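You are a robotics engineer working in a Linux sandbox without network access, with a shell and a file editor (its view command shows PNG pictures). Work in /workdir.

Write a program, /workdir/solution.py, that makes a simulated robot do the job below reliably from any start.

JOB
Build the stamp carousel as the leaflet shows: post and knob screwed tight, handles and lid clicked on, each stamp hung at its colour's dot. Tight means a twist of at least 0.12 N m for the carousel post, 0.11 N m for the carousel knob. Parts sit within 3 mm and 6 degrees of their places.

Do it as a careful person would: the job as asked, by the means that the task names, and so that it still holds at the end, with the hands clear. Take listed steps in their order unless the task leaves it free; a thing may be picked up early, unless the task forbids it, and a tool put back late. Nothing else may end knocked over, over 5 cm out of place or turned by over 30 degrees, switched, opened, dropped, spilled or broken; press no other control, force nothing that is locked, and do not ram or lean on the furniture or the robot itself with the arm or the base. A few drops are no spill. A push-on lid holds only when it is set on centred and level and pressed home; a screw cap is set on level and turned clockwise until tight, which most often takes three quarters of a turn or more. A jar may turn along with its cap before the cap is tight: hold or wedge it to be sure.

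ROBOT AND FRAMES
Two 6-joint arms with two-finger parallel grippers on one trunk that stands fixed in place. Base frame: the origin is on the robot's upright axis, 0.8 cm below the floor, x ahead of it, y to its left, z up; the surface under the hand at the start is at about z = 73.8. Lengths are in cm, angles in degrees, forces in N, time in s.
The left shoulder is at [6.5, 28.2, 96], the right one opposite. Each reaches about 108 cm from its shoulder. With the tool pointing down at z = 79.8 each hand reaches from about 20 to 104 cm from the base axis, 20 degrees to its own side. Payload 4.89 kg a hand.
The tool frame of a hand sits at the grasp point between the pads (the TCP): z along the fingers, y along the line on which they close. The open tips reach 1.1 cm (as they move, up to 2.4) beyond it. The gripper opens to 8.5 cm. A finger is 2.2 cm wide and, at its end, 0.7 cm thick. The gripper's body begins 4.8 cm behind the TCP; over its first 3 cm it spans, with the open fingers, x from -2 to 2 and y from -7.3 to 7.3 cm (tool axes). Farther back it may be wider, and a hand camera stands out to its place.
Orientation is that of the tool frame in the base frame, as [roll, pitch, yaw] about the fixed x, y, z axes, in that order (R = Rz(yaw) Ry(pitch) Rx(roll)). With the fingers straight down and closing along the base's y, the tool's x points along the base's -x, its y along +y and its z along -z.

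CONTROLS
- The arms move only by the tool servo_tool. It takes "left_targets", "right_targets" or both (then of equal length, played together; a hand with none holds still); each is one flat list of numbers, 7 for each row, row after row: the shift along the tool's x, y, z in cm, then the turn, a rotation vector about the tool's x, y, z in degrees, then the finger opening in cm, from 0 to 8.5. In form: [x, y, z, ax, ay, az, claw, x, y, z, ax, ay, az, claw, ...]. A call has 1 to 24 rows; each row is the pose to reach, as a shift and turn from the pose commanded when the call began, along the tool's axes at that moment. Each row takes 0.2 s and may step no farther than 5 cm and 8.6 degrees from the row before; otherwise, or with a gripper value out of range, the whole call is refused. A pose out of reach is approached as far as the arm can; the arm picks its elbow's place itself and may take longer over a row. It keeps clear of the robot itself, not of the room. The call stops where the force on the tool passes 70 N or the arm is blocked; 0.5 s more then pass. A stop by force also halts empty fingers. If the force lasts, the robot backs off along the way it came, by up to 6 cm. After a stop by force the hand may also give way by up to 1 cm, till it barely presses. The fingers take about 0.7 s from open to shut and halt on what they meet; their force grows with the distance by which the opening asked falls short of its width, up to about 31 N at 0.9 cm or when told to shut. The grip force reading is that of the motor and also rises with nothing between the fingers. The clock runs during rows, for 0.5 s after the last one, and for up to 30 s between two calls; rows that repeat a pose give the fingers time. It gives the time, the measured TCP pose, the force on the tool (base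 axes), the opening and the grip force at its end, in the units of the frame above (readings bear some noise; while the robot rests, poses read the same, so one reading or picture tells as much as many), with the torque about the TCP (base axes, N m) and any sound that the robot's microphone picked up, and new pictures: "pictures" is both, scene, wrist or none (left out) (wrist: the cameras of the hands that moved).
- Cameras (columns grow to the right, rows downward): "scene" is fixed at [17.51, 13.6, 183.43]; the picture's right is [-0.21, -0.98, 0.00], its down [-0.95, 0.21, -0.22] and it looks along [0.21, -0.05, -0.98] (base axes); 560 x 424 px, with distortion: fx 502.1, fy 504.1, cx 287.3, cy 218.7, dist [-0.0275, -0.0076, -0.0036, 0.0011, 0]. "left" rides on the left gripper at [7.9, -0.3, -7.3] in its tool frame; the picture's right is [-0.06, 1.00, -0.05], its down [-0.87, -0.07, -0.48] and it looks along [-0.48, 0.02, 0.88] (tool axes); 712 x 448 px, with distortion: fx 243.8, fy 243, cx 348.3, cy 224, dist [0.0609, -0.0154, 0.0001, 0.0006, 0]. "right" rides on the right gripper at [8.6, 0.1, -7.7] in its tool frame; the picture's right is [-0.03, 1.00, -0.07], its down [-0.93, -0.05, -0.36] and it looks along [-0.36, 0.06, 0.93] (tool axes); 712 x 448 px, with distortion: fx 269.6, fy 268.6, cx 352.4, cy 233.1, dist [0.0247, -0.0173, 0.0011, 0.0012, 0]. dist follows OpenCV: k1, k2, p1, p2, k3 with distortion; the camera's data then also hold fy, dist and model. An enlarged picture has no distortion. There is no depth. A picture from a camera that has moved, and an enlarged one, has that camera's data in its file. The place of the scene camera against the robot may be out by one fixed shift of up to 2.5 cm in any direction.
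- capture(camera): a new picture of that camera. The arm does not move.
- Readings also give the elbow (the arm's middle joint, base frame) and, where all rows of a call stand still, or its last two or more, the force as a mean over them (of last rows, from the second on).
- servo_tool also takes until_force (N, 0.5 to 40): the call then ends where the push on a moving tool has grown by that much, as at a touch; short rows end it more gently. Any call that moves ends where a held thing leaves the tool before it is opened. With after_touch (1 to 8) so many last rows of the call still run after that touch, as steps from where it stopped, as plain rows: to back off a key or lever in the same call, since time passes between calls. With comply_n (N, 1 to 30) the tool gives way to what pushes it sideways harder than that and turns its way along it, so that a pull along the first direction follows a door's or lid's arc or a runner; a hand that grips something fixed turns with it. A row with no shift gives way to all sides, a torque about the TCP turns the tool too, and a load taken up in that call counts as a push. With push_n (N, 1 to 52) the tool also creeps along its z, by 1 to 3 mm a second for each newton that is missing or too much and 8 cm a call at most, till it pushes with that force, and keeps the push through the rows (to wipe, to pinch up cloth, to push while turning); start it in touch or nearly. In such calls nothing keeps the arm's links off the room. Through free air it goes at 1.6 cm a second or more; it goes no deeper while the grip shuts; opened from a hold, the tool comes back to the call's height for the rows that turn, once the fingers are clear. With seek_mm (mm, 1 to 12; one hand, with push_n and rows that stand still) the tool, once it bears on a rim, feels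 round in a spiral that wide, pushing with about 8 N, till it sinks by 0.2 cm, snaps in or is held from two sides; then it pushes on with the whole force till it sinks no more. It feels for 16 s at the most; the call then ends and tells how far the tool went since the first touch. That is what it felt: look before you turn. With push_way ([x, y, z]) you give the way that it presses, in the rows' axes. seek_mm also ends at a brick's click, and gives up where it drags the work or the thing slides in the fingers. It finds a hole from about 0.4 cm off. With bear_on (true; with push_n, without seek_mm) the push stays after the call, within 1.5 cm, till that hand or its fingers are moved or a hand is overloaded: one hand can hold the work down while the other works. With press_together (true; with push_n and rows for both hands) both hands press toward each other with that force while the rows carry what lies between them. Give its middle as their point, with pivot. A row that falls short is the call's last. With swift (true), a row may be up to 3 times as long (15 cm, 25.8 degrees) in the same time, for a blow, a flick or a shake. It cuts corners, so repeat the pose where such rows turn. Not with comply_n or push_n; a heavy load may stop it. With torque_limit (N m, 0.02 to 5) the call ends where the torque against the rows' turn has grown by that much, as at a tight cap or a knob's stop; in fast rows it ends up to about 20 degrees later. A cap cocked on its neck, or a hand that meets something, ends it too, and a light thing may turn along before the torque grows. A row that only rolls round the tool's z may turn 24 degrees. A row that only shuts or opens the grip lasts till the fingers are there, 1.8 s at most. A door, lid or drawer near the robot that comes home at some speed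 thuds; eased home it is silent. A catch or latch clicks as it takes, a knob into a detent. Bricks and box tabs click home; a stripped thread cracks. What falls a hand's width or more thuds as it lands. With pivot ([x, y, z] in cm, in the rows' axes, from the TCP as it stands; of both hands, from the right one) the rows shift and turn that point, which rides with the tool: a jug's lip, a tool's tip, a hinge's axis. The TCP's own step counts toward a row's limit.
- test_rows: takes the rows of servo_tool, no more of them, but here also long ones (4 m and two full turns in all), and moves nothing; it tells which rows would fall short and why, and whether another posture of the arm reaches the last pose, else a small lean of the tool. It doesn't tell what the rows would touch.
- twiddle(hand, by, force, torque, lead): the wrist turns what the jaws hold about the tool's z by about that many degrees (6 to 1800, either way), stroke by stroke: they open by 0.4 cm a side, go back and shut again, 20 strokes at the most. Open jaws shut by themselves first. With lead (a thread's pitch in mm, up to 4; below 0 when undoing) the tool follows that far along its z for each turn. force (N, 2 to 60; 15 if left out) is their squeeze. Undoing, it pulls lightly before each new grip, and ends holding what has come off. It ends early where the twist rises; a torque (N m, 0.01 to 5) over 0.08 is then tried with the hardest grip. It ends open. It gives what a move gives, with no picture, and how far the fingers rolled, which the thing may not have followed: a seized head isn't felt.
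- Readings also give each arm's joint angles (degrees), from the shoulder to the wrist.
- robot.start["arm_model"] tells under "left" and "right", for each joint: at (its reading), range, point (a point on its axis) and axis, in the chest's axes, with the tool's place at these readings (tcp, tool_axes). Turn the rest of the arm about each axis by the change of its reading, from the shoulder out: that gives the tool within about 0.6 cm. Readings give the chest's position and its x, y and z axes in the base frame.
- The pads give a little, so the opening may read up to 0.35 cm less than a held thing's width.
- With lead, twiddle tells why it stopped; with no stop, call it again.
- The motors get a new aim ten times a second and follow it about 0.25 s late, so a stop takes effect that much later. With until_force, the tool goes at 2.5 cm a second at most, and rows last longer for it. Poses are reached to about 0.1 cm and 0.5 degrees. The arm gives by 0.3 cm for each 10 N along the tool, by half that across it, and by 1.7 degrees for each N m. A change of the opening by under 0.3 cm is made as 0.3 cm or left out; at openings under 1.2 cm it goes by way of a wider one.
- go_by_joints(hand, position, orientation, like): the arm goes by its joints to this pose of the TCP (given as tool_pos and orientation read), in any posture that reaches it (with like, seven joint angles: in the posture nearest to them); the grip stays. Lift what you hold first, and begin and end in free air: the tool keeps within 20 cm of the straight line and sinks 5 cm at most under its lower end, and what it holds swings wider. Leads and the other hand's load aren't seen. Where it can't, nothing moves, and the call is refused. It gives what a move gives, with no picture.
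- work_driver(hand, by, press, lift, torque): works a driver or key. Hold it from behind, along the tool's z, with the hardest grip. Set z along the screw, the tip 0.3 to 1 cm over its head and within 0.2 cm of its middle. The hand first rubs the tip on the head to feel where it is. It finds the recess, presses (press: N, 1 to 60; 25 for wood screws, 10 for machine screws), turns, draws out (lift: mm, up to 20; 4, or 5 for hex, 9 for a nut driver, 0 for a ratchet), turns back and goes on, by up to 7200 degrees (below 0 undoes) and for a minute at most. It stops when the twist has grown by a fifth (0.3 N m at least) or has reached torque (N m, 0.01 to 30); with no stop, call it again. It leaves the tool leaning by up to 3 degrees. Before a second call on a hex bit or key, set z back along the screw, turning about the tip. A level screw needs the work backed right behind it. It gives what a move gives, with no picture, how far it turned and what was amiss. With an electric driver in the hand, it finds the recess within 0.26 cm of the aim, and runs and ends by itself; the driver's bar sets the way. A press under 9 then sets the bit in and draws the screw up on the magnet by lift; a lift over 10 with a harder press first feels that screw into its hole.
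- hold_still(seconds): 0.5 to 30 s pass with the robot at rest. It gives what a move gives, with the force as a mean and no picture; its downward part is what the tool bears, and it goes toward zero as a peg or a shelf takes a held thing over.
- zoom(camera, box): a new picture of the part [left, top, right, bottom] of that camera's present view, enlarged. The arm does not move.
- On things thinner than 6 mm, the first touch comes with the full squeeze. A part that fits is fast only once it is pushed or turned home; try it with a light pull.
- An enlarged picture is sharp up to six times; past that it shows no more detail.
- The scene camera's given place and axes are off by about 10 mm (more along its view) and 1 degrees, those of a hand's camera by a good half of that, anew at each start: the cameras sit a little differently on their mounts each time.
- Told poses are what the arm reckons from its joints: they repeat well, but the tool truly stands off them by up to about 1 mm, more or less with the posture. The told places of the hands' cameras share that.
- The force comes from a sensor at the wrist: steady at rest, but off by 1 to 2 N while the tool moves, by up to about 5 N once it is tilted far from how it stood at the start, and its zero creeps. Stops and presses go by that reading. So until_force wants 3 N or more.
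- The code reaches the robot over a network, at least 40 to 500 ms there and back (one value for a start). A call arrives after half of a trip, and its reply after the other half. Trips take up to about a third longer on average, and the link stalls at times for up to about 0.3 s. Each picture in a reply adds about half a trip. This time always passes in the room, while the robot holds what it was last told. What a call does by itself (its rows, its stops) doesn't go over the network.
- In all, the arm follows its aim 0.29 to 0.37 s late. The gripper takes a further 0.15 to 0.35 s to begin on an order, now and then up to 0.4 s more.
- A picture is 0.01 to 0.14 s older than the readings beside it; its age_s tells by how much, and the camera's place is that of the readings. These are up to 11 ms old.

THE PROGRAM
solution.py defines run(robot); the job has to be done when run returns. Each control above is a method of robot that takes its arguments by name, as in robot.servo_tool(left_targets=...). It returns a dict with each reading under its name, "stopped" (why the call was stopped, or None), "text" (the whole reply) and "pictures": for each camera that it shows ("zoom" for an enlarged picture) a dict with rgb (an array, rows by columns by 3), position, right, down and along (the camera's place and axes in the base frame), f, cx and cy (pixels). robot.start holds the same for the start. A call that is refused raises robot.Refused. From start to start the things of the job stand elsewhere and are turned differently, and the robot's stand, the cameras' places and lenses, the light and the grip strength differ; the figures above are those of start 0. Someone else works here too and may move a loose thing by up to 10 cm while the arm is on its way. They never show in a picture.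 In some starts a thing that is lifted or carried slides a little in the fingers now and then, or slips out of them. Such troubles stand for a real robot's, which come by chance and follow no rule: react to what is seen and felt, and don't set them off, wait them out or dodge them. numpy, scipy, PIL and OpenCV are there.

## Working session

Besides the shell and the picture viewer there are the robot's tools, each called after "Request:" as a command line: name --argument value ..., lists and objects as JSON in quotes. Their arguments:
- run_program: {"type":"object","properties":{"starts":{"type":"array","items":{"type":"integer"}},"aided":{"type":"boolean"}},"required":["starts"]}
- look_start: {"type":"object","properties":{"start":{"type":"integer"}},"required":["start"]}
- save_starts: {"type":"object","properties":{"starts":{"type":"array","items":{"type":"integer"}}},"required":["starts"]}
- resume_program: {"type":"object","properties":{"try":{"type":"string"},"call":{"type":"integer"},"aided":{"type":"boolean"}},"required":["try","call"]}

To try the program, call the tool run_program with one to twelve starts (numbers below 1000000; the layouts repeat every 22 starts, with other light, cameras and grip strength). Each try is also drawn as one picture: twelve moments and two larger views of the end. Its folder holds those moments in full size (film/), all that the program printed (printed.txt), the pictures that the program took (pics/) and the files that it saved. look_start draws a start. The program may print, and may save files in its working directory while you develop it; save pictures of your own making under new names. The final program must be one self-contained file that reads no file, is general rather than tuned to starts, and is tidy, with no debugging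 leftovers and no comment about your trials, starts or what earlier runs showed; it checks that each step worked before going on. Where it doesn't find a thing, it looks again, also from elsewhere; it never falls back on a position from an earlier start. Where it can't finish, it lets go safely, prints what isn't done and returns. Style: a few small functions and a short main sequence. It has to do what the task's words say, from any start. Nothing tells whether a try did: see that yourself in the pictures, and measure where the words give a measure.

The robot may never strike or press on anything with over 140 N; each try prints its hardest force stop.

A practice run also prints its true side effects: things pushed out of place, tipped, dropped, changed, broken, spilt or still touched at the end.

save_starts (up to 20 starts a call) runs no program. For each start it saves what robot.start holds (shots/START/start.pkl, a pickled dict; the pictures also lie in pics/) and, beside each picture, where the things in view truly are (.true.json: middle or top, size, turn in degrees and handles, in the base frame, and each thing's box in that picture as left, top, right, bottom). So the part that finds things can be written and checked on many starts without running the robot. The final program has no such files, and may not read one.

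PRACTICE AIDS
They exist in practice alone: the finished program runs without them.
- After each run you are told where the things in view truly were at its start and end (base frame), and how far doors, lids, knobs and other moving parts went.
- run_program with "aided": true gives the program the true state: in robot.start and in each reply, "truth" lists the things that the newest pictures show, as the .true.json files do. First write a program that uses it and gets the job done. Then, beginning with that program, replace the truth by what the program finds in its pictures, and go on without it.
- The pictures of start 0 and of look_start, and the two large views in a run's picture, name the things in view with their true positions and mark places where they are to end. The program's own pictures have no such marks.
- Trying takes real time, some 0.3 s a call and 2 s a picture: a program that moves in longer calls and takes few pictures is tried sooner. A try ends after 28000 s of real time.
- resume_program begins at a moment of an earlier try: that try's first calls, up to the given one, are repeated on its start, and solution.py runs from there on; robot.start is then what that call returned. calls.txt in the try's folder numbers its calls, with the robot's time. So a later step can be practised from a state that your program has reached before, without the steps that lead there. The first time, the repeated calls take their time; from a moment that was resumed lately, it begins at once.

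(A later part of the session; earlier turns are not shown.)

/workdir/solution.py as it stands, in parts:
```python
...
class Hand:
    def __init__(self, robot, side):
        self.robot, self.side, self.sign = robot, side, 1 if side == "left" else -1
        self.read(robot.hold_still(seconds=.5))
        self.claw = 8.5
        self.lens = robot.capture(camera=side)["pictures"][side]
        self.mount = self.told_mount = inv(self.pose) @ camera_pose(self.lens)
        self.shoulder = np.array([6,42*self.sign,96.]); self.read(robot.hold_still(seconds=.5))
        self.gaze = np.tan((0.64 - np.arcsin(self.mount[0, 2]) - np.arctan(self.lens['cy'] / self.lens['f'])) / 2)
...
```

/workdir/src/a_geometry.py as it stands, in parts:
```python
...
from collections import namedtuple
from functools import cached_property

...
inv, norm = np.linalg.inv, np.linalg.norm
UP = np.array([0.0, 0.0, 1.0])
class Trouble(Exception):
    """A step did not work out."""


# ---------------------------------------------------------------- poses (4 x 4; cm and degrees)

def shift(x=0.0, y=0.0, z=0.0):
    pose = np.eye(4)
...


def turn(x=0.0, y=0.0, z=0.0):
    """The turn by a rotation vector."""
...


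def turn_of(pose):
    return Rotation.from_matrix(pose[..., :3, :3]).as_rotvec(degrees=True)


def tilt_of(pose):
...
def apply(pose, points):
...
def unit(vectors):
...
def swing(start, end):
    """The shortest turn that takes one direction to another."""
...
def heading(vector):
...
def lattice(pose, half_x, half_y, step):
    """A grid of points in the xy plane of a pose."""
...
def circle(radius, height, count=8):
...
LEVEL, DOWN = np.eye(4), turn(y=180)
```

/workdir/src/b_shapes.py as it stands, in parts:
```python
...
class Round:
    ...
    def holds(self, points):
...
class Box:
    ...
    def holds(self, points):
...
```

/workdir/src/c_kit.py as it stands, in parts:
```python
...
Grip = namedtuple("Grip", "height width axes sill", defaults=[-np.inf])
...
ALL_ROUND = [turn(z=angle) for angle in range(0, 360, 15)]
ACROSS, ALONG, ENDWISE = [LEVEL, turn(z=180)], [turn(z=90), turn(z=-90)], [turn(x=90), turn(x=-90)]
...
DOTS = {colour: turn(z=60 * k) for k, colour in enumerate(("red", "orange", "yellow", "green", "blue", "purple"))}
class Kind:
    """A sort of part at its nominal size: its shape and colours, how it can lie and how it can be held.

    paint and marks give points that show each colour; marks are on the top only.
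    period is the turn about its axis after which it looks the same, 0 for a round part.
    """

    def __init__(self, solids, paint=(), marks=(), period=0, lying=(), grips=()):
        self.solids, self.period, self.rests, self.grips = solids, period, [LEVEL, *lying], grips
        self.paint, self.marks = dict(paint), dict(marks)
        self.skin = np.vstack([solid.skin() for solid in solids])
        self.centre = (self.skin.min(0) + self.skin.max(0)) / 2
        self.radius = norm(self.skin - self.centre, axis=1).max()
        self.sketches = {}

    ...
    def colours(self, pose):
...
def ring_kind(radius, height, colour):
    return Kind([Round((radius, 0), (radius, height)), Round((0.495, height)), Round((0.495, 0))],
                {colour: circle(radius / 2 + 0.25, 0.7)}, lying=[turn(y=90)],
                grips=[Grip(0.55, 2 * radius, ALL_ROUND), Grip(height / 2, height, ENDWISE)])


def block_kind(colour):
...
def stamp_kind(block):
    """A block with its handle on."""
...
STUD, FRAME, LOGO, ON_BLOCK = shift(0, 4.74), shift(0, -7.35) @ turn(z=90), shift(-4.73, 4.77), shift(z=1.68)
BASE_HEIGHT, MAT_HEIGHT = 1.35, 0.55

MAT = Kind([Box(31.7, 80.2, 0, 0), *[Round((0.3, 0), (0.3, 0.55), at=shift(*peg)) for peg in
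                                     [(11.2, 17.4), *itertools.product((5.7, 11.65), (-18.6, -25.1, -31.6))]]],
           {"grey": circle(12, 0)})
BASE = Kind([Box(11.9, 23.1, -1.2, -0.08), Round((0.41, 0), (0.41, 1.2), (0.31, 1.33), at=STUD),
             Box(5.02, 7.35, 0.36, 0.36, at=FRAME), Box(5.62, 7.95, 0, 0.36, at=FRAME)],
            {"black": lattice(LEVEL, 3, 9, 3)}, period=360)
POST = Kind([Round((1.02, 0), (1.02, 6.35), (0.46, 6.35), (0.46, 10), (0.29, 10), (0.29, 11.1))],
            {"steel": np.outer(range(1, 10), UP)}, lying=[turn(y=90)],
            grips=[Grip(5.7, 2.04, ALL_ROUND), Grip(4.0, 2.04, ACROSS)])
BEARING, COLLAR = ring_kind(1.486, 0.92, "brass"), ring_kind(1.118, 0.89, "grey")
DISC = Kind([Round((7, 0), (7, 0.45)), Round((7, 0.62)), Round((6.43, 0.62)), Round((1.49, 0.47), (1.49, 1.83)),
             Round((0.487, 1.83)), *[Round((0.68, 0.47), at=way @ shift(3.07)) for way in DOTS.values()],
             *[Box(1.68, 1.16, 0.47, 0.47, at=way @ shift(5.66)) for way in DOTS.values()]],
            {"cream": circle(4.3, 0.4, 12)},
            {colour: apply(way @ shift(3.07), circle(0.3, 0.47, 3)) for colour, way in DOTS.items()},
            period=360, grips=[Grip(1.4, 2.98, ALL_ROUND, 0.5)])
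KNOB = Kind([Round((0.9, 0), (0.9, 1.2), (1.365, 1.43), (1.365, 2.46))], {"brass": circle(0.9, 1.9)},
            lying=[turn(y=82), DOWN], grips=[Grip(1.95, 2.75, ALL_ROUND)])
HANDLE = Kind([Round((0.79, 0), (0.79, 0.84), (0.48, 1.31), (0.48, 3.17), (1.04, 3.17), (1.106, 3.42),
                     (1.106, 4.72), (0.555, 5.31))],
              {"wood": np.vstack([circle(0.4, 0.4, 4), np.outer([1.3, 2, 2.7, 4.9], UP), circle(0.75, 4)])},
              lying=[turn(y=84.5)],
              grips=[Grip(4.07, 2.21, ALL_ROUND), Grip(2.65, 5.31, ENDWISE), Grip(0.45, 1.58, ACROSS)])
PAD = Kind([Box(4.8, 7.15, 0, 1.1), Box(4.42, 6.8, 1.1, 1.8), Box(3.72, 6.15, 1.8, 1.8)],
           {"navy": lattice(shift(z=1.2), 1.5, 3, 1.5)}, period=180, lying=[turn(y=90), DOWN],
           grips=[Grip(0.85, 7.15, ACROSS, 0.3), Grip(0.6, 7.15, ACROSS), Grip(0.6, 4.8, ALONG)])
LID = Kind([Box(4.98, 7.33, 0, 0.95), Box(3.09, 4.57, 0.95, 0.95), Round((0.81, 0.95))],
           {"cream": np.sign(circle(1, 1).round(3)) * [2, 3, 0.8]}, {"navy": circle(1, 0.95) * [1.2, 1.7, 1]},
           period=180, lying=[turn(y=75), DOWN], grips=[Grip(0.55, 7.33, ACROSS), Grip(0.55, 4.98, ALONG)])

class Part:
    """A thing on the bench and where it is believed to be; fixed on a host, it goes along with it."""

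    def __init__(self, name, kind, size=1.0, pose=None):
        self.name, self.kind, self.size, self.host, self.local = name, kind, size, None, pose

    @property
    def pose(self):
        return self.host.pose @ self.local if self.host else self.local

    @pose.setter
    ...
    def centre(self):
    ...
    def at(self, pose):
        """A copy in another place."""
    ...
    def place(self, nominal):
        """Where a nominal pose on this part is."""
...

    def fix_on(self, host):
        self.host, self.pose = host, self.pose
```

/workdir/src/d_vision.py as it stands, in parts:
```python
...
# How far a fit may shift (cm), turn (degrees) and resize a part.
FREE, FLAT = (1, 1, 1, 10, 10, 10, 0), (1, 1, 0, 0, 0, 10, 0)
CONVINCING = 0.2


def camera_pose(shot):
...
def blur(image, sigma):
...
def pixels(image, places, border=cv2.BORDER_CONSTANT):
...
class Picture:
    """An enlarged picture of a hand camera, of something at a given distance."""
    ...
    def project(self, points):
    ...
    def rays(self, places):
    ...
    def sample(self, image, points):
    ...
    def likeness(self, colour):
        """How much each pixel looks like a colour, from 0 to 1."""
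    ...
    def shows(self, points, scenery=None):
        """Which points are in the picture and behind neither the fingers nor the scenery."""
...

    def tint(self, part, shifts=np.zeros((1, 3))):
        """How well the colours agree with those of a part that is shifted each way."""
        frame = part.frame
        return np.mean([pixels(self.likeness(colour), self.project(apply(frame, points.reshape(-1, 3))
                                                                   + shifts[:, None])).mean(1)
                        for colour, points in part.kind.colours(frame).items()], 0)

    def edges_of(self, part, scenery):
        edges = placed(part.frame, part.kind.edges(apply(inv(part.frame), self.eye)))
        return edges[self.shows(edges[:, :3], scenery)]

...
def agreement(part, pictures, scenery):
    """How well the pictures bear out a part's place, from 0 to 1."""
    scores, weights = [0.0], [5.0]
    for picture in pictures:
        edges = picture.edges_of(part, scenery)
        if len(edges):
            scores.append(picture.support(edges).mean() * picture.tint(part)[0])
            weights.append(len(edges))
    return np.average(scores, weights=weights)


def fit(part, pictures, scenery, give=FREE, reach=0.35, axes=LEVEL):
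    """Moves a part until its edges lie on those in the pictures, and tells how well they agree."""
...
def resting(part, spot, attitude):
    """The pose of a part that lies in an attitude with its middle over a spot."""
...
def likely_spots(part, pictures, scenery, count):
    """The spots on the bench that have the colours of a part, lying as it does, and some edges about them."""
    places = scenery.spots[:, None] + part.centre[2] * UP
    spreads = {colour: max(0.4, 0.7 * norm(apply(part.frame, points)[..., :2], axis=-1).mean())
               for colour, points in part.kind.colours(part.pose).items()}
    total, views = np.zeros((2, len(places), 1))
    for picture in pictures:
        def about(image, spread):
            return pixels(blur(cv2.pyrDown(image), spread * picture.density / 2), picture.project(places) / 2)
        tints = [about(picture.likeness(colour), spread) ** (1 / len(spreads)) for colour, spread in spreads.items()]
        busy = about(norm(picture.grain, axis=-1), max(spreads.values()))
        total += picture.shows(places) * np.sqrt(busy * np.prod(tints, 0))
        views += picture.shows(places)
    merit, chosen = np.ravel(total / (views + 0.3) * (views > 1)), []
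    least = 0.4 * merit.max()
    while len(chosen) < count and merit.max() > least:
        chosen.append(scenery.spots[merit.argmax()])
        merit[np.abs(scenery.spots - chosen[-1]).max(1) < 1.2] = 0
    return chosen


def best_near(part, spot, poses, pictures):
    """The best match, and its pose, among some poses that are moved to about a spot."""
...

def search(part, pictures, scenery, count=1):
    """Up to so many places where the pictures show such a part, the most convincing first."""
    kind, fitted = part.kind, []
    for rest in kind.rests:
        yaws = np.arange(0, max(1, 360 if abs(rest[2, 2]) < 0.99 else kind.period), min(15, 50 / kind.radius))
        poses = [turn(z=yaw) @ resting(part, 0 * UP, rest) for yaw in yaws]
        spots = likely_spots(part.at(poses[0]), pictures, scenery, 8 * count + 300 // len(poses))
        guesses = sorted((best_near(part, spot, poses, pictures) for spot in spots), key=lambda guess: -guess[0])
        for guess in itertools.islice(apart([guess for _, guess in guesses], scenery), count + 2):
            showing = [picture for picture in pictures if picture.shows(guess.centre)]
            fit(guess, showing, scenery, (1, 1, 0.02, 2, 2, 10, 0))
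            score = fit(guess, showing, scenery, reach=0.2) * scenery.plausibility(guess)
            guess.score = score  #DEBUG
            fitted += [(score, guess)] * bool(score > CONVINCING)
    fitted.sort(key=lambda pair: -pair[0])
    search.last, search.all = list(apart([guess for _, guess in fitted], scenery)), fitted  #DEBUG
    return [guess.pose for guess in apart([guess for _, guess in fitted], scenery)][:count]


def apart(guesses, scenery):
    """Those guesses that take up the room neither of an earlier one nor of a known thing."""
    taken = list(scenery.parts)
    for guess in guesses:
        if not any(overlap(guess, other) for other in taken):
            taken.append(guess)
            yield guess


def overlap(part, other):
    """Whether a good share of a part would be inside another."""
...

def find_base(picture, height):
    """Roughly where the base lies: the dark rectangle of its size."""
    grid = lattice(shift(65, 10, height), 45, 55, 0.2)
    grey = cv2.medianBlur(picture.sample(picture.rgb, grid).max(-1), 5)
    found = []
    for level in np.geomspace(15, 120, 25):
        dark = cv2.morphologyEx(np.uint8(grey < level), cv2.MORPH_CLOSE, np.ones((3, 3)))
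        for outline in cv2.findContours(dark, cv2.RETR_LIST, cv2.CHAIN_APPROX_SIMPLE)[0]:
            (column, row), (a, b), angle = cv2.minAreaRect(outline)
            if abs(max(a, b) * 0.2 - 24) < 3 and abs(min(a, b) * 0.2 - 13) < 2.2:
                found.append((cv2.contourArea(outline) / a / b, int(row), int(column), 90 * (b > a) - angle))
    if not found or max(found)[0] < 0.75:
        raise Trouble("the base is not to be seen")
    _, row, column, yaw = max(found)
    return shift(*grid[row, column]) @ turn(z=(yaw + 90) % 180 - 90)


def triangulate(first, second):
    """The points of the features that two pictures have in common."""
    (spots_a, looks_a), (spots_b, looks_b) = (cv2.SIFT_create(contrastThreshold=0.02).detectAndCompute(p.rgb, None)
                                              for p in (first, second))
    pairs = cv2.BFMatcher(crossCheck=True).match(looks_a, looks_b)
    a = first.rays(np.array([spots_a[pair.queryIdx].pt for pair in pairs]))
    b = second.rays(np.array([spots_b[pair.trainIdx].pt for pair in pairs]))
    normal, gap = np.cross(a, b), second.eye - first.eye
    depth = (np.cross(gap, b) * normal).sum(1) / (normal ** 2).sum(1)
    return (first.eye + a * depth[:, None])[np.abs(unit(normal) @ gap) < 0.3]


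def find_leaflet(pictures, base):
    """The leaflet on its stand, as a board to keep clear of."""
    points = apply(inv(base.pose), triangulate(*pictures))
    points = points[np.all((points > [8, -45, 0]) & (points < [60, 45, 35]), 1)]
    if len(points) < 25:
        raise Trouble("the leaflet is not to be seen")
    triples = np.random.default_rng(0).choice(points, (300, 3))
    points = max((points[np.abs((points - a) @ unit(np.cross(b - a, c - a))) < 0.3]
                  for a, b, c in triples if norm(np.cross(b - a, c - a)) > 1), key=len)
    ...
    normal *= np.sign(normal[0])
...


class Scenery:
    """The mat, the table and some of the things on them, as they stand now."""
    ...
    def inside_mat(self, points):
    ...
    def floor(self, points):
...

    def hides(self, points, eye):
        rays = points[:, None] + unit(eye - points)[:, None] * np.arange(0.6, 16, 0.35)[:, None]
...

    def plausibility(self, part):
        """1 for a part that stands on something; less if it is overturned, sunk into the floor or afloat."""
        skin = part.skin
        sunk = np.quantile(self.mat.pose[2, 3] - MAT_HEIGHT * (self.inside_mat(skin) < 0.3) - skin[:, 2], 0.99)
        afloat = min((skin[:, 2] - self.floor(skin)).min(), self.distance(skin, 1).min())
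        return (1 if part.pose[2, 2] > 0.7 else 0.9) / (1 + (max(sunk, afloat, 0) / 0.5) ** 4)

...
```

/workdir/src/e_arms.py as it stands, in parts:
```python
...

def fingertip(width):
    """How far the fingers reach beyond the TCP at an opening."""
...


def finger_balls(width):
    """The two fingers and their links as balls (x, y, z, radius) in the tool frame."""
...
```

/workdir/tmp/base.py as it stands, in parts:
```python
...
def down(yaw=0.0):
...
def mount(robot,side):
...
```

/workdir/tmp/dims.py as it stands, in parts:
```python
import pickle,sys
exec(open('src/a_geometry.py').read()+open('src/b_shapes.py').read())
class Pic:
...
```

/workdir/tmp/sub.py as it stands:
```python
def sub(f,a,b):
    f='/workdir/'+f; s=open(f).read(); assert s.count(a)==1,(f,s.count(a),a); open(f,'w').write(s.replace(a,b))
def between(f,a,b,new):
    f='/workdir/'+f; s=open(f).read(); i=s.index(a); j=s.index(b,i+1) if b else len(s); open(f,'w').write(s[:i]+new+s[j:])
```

View /workdir/tmp/a.png

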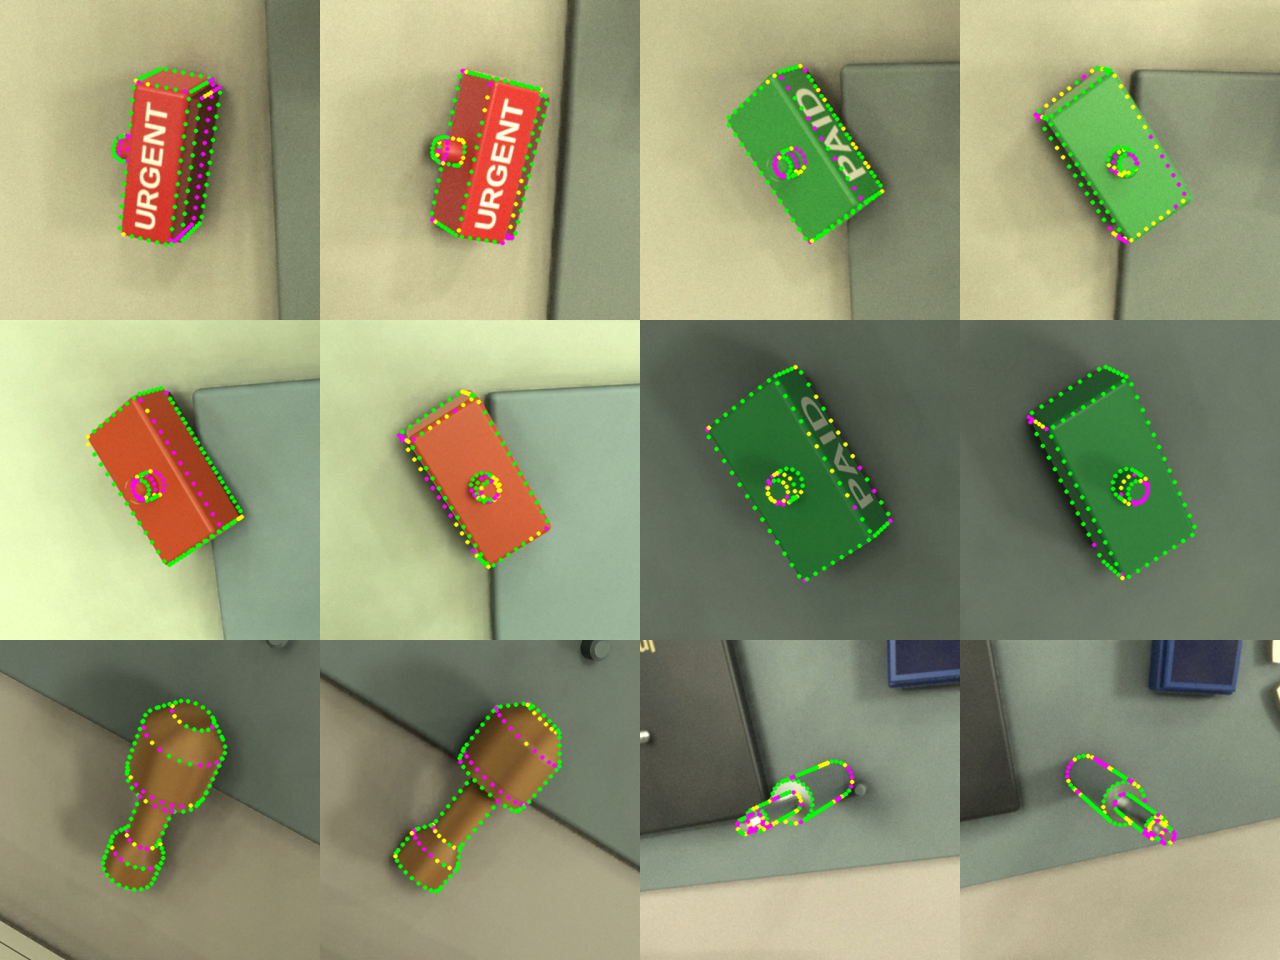

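```bash
cd /workdir && PYTHONPATH=tmp python3 - <<'E'
from sub import *
V='src/d_vision.py'
between(V,'    def tint(','    def edges_of','''    def tint(self, part, shifts=np.zeros((1, 3)), scenery=None):
        """How well the colours agree with those of a part that is shifted each way."""
        frame, tints = part.frame, []
        for colour, points in part.kind.colours(frame).items():
            points = apply(frame, points.reshape(-1, 3))
            if len(points := points[self.shows(points, scenery)] if scenery else points):
                tints.append(pixels(self.likeness(colour), self.project(points + shifts[:, None])).mean(1) + 0.02)
        return np.prod(tints, 0) ** (1 / len(tints)) if tints else [0.5]

''')
sub(V,"picture.tint(part)[0])","picture.tint(part, scenery=scenery)[0])")
between(V,'def search','def apart','''def refit(part, pictures, scenery, leans=((0, 0),)):
    """The best fit, and how convincing it is, that is found from a part's pose leant in several ways."""
    pictures, fits = [picture for picture in pictures if picture.shows(part.centre)], []
    for lean in leans:
        guess = part.at(about(part.centre, turn(*lean)) @ part.pose)
        fit(guess, pictures, scenery, (1, 1, 0.1 if any(lean) else 0.01, 0.5, 0.5, 10, 0))
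        fits.append((fit(guess, pictures, scenery, reach=0.2) * scenery.plausibility(guess), guess))
        guess.score = fits[-1][0]  #DEBUG
    return max(fits, key=first)


def search(part, pictures, scenery, count=1):
    """Up to so many of such parts as the pictures show, the most convincing first."""
    kind, fits = part.kind, []
    for rest in kind.rests:
        yaws = np.arange(0, max(1, 360 if abs(rest[2, 2]) < 0.99 else kind.period), min(15, 50 / kind.radius))
        poses = [turn(z=yaw) @ resting(part, 0 * UP, rest) for yaw in yaws]
        spots = likely_spots(part.at(poses[0]), pictures, scenery, 8 * count + 300 // len(poses))
        guesses = ranked(best_near(part, spot, poses, pictures) for spot in spots)
        fits += [refit(guess, pictures, scenery) for guess in itertools.islice(apart(guesses, scenery), count + 2)]
    search.last, search.all = list(apart(ranked(fits, 0.05), scenery)), fits  #DEBUG
    return list(apart(ranked(fits, kind.convincing), scenery))[:count]


def first(pair):
    return pair[0]


def ranked(scored, least=0.0):
    return [thing for score, thing in sorted(scored, key=first, reverse=True) if score > least]


''')
sub(V,"CONVINCING = 0.2\n","")
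sub(V,"FREE, FLAT = (1, 1, 1, 10, 10, 10, 0), (1, 1, 0, 0, 0, 10, 0)","FREE, UPRIGHT, FLAT = (1, 1, 1, 10, 10, 10, 0), (1, 1, 1, 0, 0, 10, 0), (1, 1, 0, 0, 0, 10, 0)")
sub(V,"def about(image, spread)","def around(image, spread)"); sub(V,"[about(picture.likeness","[around(picture.likeness"); sub(V,"busy = about(","busy = around(")
between(V,'def triangulate','def find_leaflet','''def triangulate(one, other):
    """The points of the features that two pictures have in common."""
    (spots_a, looks_a), (spots_b, looks_b) = (cv2.SIFT_create(contrastThreshold=0.02).detectAndCompute(p.rgb, None)
                                              for p in (one, other))
    pairs = cv2.BFMatcher(crossCheck=True).match(looks_a, looks_b)
    a = one.rays(np.array([spots_a[pair.queryIdx].pt for pair in pairs]))
    b = other.rays(np.array([spots_b[pair.trainIdx].pt for pair in pairs]))
    normal, gap = np.cross(a, b), other.eye - one.eye
    depth = (np.cross(gap, b) * normal).sum(1) / (normal ** 2).sum(1)
    return (one.eye + a * depth[:, None])[np.abs(unit(normal) @ gap) < 0.3]


''')
sub(V,"(1 if part.pose[2, 2] > 0.7 else 0.9)","np.interp(tilt_of(part.pose), [30, 90, 130], [1, 0.9, 0.75])")
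sub(V,"skin[:, 2], 0.99)","skin[:, 2], 0.995)")
sub('src/a_geometry.py','def turn_of','''def about(point, rotation):
    return shift(*point) @ rotation @ shift(*-point)


def turn_of''')
K='src/c_kit.py'
sub(K,"lying=(), grips=()):","lying=(), grips=(), convincing=0.22):")
sub(K,"self.paint, self.marks = dict(paint), dict(marks)","self.paint, self.marks, self.convincing = dict(paint), dict(marks), convincing")
sub(K,"        self.sketches = {}","        self.tree, self.sketches = cKDTree(self.skin), {}")
sub(K,"0 for a round part.\n","0 for a round part.\n    convincing is the agreement with the pictures from which it counts as found.\n")
sub(K,"Grip(height / 2, height, ENDWISE)])","Grip(height / 2, height, ENDWISE)], convincing=0.36)")
sub(K,"grips=[Grip(1.95, 2.75, ALL_ROUND)])","grips=[Grip(1.95, 2.75, ALL_ROUND)], convincing=0.33)")
sub(K,"Grip(0.85, 7.15, ACROSS, 0.3)","Grip(0.85, 7.15, ACROSS, 0.42)")
sub(K,"\n\nclass Part:","BLOCKS = {colour: block_kind(colour) for colour in DOTS}\nSTAMPS = {colour: stamp_kind(block) for colour, block in BLOCKS.items()}\n\n\nclass Part:")
sub(K,'''    def fix_on(self, host):
        self.host, self.pose = host, self.pose
''','''    def fix_on(self, host):
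        self.host, self.pose = host, self.pose
        return self

    def alike(self, pose):
        """The poses in which the part looks the same as in this one."""
        return [pose @ turn(z=angle) for angle in range(0, 360, self.kind.period or 15)]

    def off(self, pose):
        """How far the part is from a pose: sideways, upward and in degrees."""
        gap = self.centre - self.at(pose).centre
        angles = norm(turn_of(inv(self.pose) @ self.alike(pose)), axis=1)
        return norm(gap[:2]), gap[2], angles.min() if self.kind.period else tilt_of(inv(self.pose) @ pose)
''')
E
cat >> src/e_arms.py <<'E'


class Hand:
    """An arm with its gripper and its camera."""

    def __init__(self, robot, side):
        self.robot, self.side, self.sign = robot, side, 1 if side == "left" else -1
        self.claw, self.load, self.trail, self.heard = OPEN, None, [], ""
        self.read(robot.start)
        self.shoulder = np.add(robot.start["chest position"], robot.start["arm_model"][side]["point"][0])
        self.parking = shift(40, 55 * self.sign, 112) @ DOWN
        self.lens = robot.start["pictures"][side]
        self.mount = self.told_mount = inv(self.pose) @ camera_pose(self.lens)
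        self.mat_hue = None
        # The camera sees best halfway between the fingers and the upper edge of its picture.
        self.gaze = np.tan((0.64 - np.arcsin(self.mount[0, 2]) - np.arctan(self.lens["cy"] / self.lens["f"])) / 2)

    def read(self, reply):
        self.pose = shift(*reply[self.side + "_tool_pos"])
        self.pose[:3, :3] = Rotation.from_euler("xyz", reply[self.side + "_orientation"], degrees=True).as_matrix()
        self.width, self.twist = reply[self.side + "_grip_width"], reply[self.side + "_moment"][2]
        self.heard += str(reply.get("heard", ""))
        return reply.get("stopped")

    def call(self, control, **arguments):
        """Uses one of the robot's controls, and tells why it stopped if it did."""
        try:
            return self.read(getattr(self.robot, control)(**arguments))
        except self.robot.Refused as refusal:
            raise Trouble(f"{control} was refused: {refusal}") from None

    def servo(self, poses, **options):
        steps = inv(self.pose) @ poses
        rows = np.column_stack([steps[:, :3, 3], turn_of(steps), [self.claw] * len(steps)])
        stopped = self.call("servo_tool", **{self.side + "_targets": rows.round(4).ravel().tolist()}, **options)
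        if self.load and self.width < self.load.width - 0.6:
            raise Trouble(f"the {self.load.part.name} slipped from the fingers")
        return stopped

    def grip(self, claw):
        self.claw = min(claw, OPEN)
        self.servo([self.pose] * 3)

    def glide(self, poses):
        """Moves through free air along poses that lie close together."""
        poses = [*poses, poses[-1], poses[-1]]
        for k in range(0, len(poses), 24):
            if stopped := self.servo(poses[k:k + 24]):
                raise Trouble(stopped)
            if norm((self.pose - poses[k:k + 24][-1])[:3, 3]) > 2:
                raise Trouble(f"the {self.side} arm fell short")

    def feel(self, goal, force=4.0):
        """Moves slowly and straight to a pose, and tells whether it touched something on the way."""
        self.trail.append(self.pose)
        return bool(self.servo([*between(self.pose, goal, 0.15, 22), goal], until_force=force))

    def approach(self, goal):
        """Moves slowly and exactly to a pose where nothing should be in the way."""
        for _ in range(3):
            if self.feel(goal, 5.0):
                raise Trouble(f"the {self.side} hand met something")
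            debug("approach", (inv(goal) @ self.pose)[:3, 3], turn_of(inv(goal) @ self.pose))  #DEBUG
            if norm((self.pose - goal)[:2] @ [0, 0, 3, 1]) < 0.04:
                break

    def push(self, force, **options):
        """Presses straight down."""
        return self.servo([self.pose] * 6, push_n=force, push_way=(-self.pose[2, :3]).round(3).tolist(), **options)

    def back_out(self):
        """Goes back to free air by the way it came."""
        while self.trail:
            pose = self.trail.pop()
            if norm((pose - self.pose)[:3, 3]) > 0.3:
                self.glide(between(self.pose, pose, 0.8))

    def posture(self, poses):
        """For each pose: the arm's pan, the wrist's distance out, the TCP's height, the tool's pitch, lean and roll."""
        poses = np.reshape(poses, (-1, 4, 4))
        wrist = poses[:, :3, 3] - TOOL * poses[:, :3, 2] - self.shoulder
        radius = np.maximum(norm(wrist[:, :2], axis=1), WRIST_ASIDE)
        pan = heading(wrist) + self.sign * np.degrees(np.arcsin(WRIST_ASIDE / radius))
        attitude = Rotation.from_rotvec(np.outer(-pan, UP), True) * Rotation.from_matrix((poses @ DOWN)[:, :3, :3])
        angles = attitude.as_euler("YXZ", degrees=True)
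        out = np.sqrt(radius ** 2 - WRIST_ASIDE ** 2) - WRIST * np.cos(np.radians(angles[:, 0]))
        return np.column_stack([pan, out, poses[:, 2, 3], angles])

    def wrist_rise(self, height, pitch, lean):
        """How far the end of the forearm is above the shoulder."""
        pitch, lean = np.radians([pitch, lean])
        return height + TOOL * np.cos(pitch) * np.cos(lean) + WRIST * np.sin(pitch) - self.shoulder[2]

    def pose_at(self, posture):
        pan, out, height, pitch, lean, roll = posture
        out = np.clip(out, 14, np.sqrt(REACH ** 2 - self.wrist_rise(height, pitch, lean) ** 2))
        pose = (shift(*self.shoulder) @ turn(z=pan) @ shift(out, -self.sign * WRIST_ASIDE) @ turn(y=pitch)
                @ shift(WRIST) @ turn(x=lean) @ turn(z=roll) @ DOWN @ shift(z=TOOL))
        return shift(z=height - pose[2, 3]) @ pose

    def strain(self, poses):
        """How awkward each pose is for the arm; infinite where it is out of reach."""
        pan, out, height, pitch, lean, roll = self.posture(poses).T
        reach = np.hypot(out, self.wrist_rise(height, pitch, lean))
        possible = (out > 18) & (reach < REACH) & np.all(np.abs([pan, pitch, lean, roll]).T < [68, 68, 58, 165], 1)
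        awkward = (pitch / 45) ** 2 + (lean / 40) ** 2 + (roll / 200) ** 2 + ((reach - 50) / 32) ** 8 + (pan / 60) ** 8
        return np.where(possible, awkward, np.inf)

    def gripper_balls(self, width):
        body = [(0, y, -6.8, 2) for y in (-2, 0, 2)] + [(0, 0, z, 4.2) for z in (-11, -14, -17)]
        return np.vstack([finger_balls(width), body, (0, 0, -TOOL, 6), (*apply(self.mount, -1.2 * UP), 3.1)])

    def balls(self, poses, tool_balls):
        """The room that the tool, the wrist and the forearm take up at each pose, as balls in the base frame."""
        balls = []
        for pose, (pan, out, height, pitch, lean, _) in zip(poses, self.posture(poses)):
            rise = self.wrist_rise(height, pitch, lean)
            reach = np.clip(np.hypot(out, rise), 10, REACH)
            slope = np.arctan2(rise, out) - np.arccos((reach ** 2 + FOREARM ** 2 - UPPER_ARM ** 2) / 2 / reach / FOREARM)
            arm = [(out, -self.sign * aside, rise) for aside in (WRIST_ASIDE, WRIST_ASIDE / 2)]
            arm += [(out - back * np.cos(slope), 0, rise - back * np.sin(slope)) for back in range(0, 36, 6)]
            centres = np.vstack([apply(pose, tool_balls[:, :3]), apply(shift(*self.shoulder) @ turn(z=pan), arm)])
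            balls.append(np.column_stack([centres, [*tool_balls[:, 3], *[6] * len(arm)]]))
        return np.array(balls)

    def route(self, goal, height, bow=0.0):
        """Poses on a way to the goal that keeps above a height and bows in toward the shoulder."""
        way = np.linspace(*self.posture([self.pose, goal]), 121)
        way[:, 1] -= bow * np.sin(np.linspace(0, np.pi, len(way)))
        way[:, 2] = np.maximum(way[:, 2], height)
        poses = np.array([self.pose_at(posture) for posture in way])
        rows = np.cumsum([0, *stride(poses[:-1], poses[1:], 2.4)])
        poses = poses[np.searchsorted(rows, np.linspace(0, rows[-1], int(rows[-1]) + 2))]
        return [*between(self.pose, poses[0], 2.4), *poses, poses[-1], *between(poses[-1], goal, 2.4)]

    def viewpoint(self, point, eye, yaw=0.0, aside=0.0):
        """The tool pose from which the camera, at the eye, sees a point past the fingers."""
        upright = turn(z=yaw) @ DOWN
        return shift(*eye) @ swing(apply(upright, [-self.gaze, aside, 1]), point - eye) @ upright @ shift(*-self.mount[:3, 3])

    def photo(self, point, size):
        """An enlarged picture of so many centimetres about a point."""
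        x, y, z = apply(inv(self.pose @ self.mount), point)
        scale, full = self.lens["f"] / max(z, 1), np.array(self.lens["rgb"].shape[1::-1]) / 2
        half = full * np.clip(size * scale / 2 / full[1], 1 / 6, 1)
        middle = np.clip([self.lens["cx"] + scale * x, self.lens["cy"] + scale * y], half, 2 * full - half)
        reply = self.robot.zoom(camera=self.side, box=np.round([*middle - half, *middle + half]).astype(int).tolist())
        picture = Picture(reply["pictures"]["zoom"], self, max(z, 5))
        self.pose = picture.tool
        return picture


def stride(start, end, step):
    """How many rows it takes from one pose to another, at so many centimetres a row."""
    move = inv(start) @ end
    return np.maximum(norm(move[..., :3, 3], axis=-1) / step, norm(turn_of(move), axis=-1) / 5.5)


def between(start, end, step, most=1000):
    """Poses on the straight way from one pose to another."""
    move, count = inv(start) @ end, min(int(stride(start, end, step)) + 1, most)
    return [start @ shift(*move[:3, 3] * k / count) @ turn(*turn_of(move) * k / count) for k in range(1, count + 1)]
E
PYTHONPATH=tmp python3 - <<'E'
from sub import *
sub('src/e_arms.py','def fingertip(','''UPPER_ARM, FOREARM, WRIST, WRIST_ASIDE, TOOL, REACH, OPEN = 42.5, 39.2, 10.0, 13.35, 24.2, 81.0, 8.5


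def fingertip(''')
sub('src/d_vision.py','    def hides(','''    def clearance(self, balls):
        """How far each set of balls stays from the things, from the robot's chest and, counted threefold, from the floor."""
        centres, radii = balls[..., :3], balls[..., 3]
        gaps = np.minimum(3 * (centres[..., 2] - radii - self.floor(centres)),
                          np.maximum(centres[..., 0] - radii - 16.5, centres[..., 2] - 103))
        for some, limit in ((radii <= 1, 2.5), (radii > 1, 7.5)):
            gaps[some] = np.minimum(gaps[some], self.distance(centres[some], limit) - radii[some])
        return gaps.min(-1)

    def hides(''')
E
cat > src/f_bench.py <<'E'


# ---------------------------------------------------------------- the bench

def lettering(picture, grid):
    """Gold lettering as it lies on a grid of points."""
    gold = blur(picture.sample(picture.rgb, grid) @ np.float32([1, 0.5, -1]), 1)
    return cv2.morphologyEx(gold, cv2.MORPH_TOPHAT, np.ones((13, 13)))


def logo_pixel(picture, logo, template):
    """Where a picture shows the middle of the logo."""
    match = cv2.matchTemplate(lettering(picture, lattice(logo, 3.8, 6, 0.04)), template, cv2.TM_CCOEFF_NORMED)
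    i, j = np.add(np.unravel_index(match[1:-1, 1:-1].argmax(), match[1:-1, 1:-1].shape), 1)
    peak = [k + (a - c) / (2 * (a - 2 * b + c)) for k, (a, b, c) in ((i, match[i - 1:i + 2, j]), (j, match[i, j - 1:j + 2]))]
    return picture.project(apply(logo, [*np.multiply(peak, 0.04) - 3, 0]))


def solve_mount(hand, logo, pictures, places):
    """Corrects the camera's place on the hand, and the logo's, so that all views meet; gives the typical miss."""
    start = logo[:3, 3].copy()

    def misses(x):
        hand.mount, logo[:3, 3] = hand.told_mount @ shift(*x[:3]) @ turn(*x[3:6]), start + x[6:]
        seen = [(p.project(logo[:3, 3]) - place) / p.density / 0.02 for p, place in zip(pictures, places)]
        return np.concatenate([*seen, x[:6] / 0.4, x[6:] / 1.5])

    solution = least_squares(misses, least_squares(misses, np.zeros(9)).x, loss="soft_l1").x
    return 0.02 * np.median(np.abs(misses(solution)[:-9]))


class Bench:
    """The two hands and all that is known of the things before them."""

    def __init__(self, robot):
        self.hands = self.left, self.right = Hand(robot, "left"), Hand(robot, "right")
        self.base, self.mat, self.parts, self.busy = Part("base", BASE), Part("mat", MAT), [], self.left
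        self.random = np.random.default_rng(0)

    def __getitem__(self, name):
        return next(part for part in self.parts if part.name == name)

    def scenery(self, *without):
        return Scenery([part for part in self.parts if part.local is not None and part not in without
                        and part.host not in self.hands], self.mat)

    def hand_for(self, point):
        return min(self.hands, key=lambda hand: abs(norm((point - hand.shoulder)[:2]) - 52) - 10 * (hand is self.busy))

    def travel(self, hand, goal):
        """Takes a hand and its load to a pose by the lowest clear way, once the other hand has made room."""
        if hand is not self.busy:
            self.travel(self.busy, self.busy.parking)
            self.busy = hand
        scenery, balls = self.scenery(), hand.gripper_balls(max(hand.width, hand.claw))
        if hand.load:
            skin = apply(inv(hand.pose), hand.load.part.skin)
            balls = np.vstack([balls, np.insert(skin[::1 + len(skin) // 200], 3, 0, 1)])
        low = min(hand.pose[2, 3], goal[2, 3])
        for rise, bow in sorted(itertools.product((0, 2, 4, 7, 10, 13, 16, 20, 25, 32, 40), (0, 10, 20)),
                                key=lambda way: way[0] + way[1] / 3):
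            poses = np.array(hand.route(goal, low + rise, bow))
            from_ends = np.minimum(stride(poses, hand.pose, 2), stride(poses, goal, 2))
            if np.all(scenery.clearance(hand.balls(poses, balls)) > np.interp(from_ends, [0.6, 1, 3], [-3, 0.1, 1.4])):
                return hand.glide(poses)
        raise Trouble(f"no clear way for the {hand.side} hand")

    def views(self, hand, point, distances, yaws, slants=(25, 40)):
        """Poses from which a hand sees a point, and the directions from which they do."""
        out = heading(point - hand.shoulder)
        ways = [apply(turn(z=angle + self.random.uniform(0, 30)) @ turn(y=slant), UP)
                for angle in range(0, 360, 30) for slant in slants]
        views = [(hand.viewpoint(point, point + distance * way, out + yaw, aside), way)
                 for way, distance, yaw, aside in itertools.product(ways, distances, yaws, (-0.5, 0.5))]
        return map(np.array, zip(*views))

    def best_view(self, hand, poses, costs):
        """Goes to the cheapest of the poses that is clear, and tells which it was."""
        scenery, balls, costs = self.scenery(), hand.gripper_balls(hand.claw), costs + hand.strain(poses)
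        for k in np.argsort(costs)[:np.isfinite(costs).sum()]:
            if poses[k][2, 3] > self.mat.pose[2, 3] + 4 and scenery.clearance(hand.balls(poses[k:k + 1], balls)) > 1.45:
                self.travel(hand, poses[k])
                return k
        raise Trouble(f"the {hand.side} hand finds no place to look from")

    def look(self, part, size, hand=None, point=None):
        """Two pictures of a part from different sides."""
        point = part.centre if point is None else point
        hand, scenery, skin = hand or self.hand_for(point), self.scenery(part), self.random.choice(part.skin, 25)
        poses, ways = self.views(hand, point, np.add(max(22, 1.2 * size), (0, 10)), (-50, 0, 50))
        hidden = {way: scenery.hides(skin, point + 25 * np.array(way)).mean() for way in set(map(tuple, ways))}
        costs = 4 * np.array([hidden[tuple(way)] for way in ways]) + norm(poses[:, :3, 3] - point, axis=1) / 12
        pictures = []
        for _ in range(2):
            k = self.best_view(hand, poses, costs + stride(hand.pose, poses, 2) / 40)
            pictures.append(hand.photo(point, size))
            costs += np.interp(np.degrees(np.arccos(0.999 * ways @ ways[k])), [15, 30, 48], [20, 3, 0])
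        return pictures

    def calibrate(self, hand, logo):
        """Finds where a camera truly sits on its hand, from many views of the logo on the base."""
        point = logo[:3, 3]
        poses, ways = self.views(hand, point, [30], [0])
        self.best_view(hand, poses, 3 * ways[:, 0])
        pictures, grid = [hand.photo(point, 12)], lattice(logo, 3, 5, 0.04)
        point[:] = grid.reshape(-1, 3)[cv2.blur(lettering(pictures[0], grid), (130, 20)).argmax()]
        places = [pictures[0].project(point)]
        for yaw, count in ((-70, 5), (0, 2), (70, 6)):
            poses, _ = self.views(hand, point, (22, 25, 28, 44), [yaw])
            for _ in range(count):
                self.best_view(hand, poses, self.random.uniform(0, 15, len(poses)))
                pictures.append(hand.photo(point, 10))
                eye, ray = pictures[0].eye, pictures[0].rays(places[0])
                middle = eye + ray * (point[2] - eye[2]) / ray[2]
                template = lettering(pictures[0], lattice(shift(*middle - point) @ logo, 0.8, 3, 0.04))
                places[1:] = [logo_pixel(picture, logo, template) for picture in pictures[1:]]
                miss = solve_mount(hand, logo, pictures, places)
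        debug("calibrated", hand.side, miss, point, (inv(hand.told_mount) @ hand.mount)[:3, 3])  #DEBUG
        if miss > 0.06:
            raise Trouble(f"the views of the {hand.side} camera do not agree")

    def shoot(self, hand, eye, point, size):
        """A picture of a point from an eye; both are given from the base, toward the hand's own side."""
        eye, point = apply(self.base.pose, np.multiply([eye, point], [1, hand.sign, 1]))
        self.travel(hand, hand.pose_at(hand.posture(hand.viewpoint(point, eye))[0]))
        return hand.photo(point, size)

    def spot_base(self):
        """Finds the base roughly from high above; all about it counts as taken until it has been seen."""
        for hand in self.hands:
            hand.glide(hand.route(hand.parking, 112))
        hand, middle = self.busy, np.array([66, 10, TABLE + BASE_HEIGHT])
        eye = middle + [-25, 8 * hand.sign, 53] + self.random.uniform(-4, 4, 3)
        hand.glide(hand.route(hand.viewpoint(middle, eye), 112))
        self.base.pose = find_base(hand.photo(middle, 65), middle)
        self.mat.pose = self.base.pose @ shift(z=11.5)
        self.parts = [self.base, Part("unseen", Kind([Box(0, 70, 10, 27)]), pose=self.base.pose @ shift(21))]

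    def get_ready(self):
        """Calibrates the cameras and finds the base, the leaflet, the mat and the parts."""
        self.spot_base()
        base, logo, of_base, of_leaflet = self.base, self.base.place(LOGO), [], []
        for hand in self.hands:
            self.calibrate(hand, logo)
            of_base += self.look(base, 28, hand)
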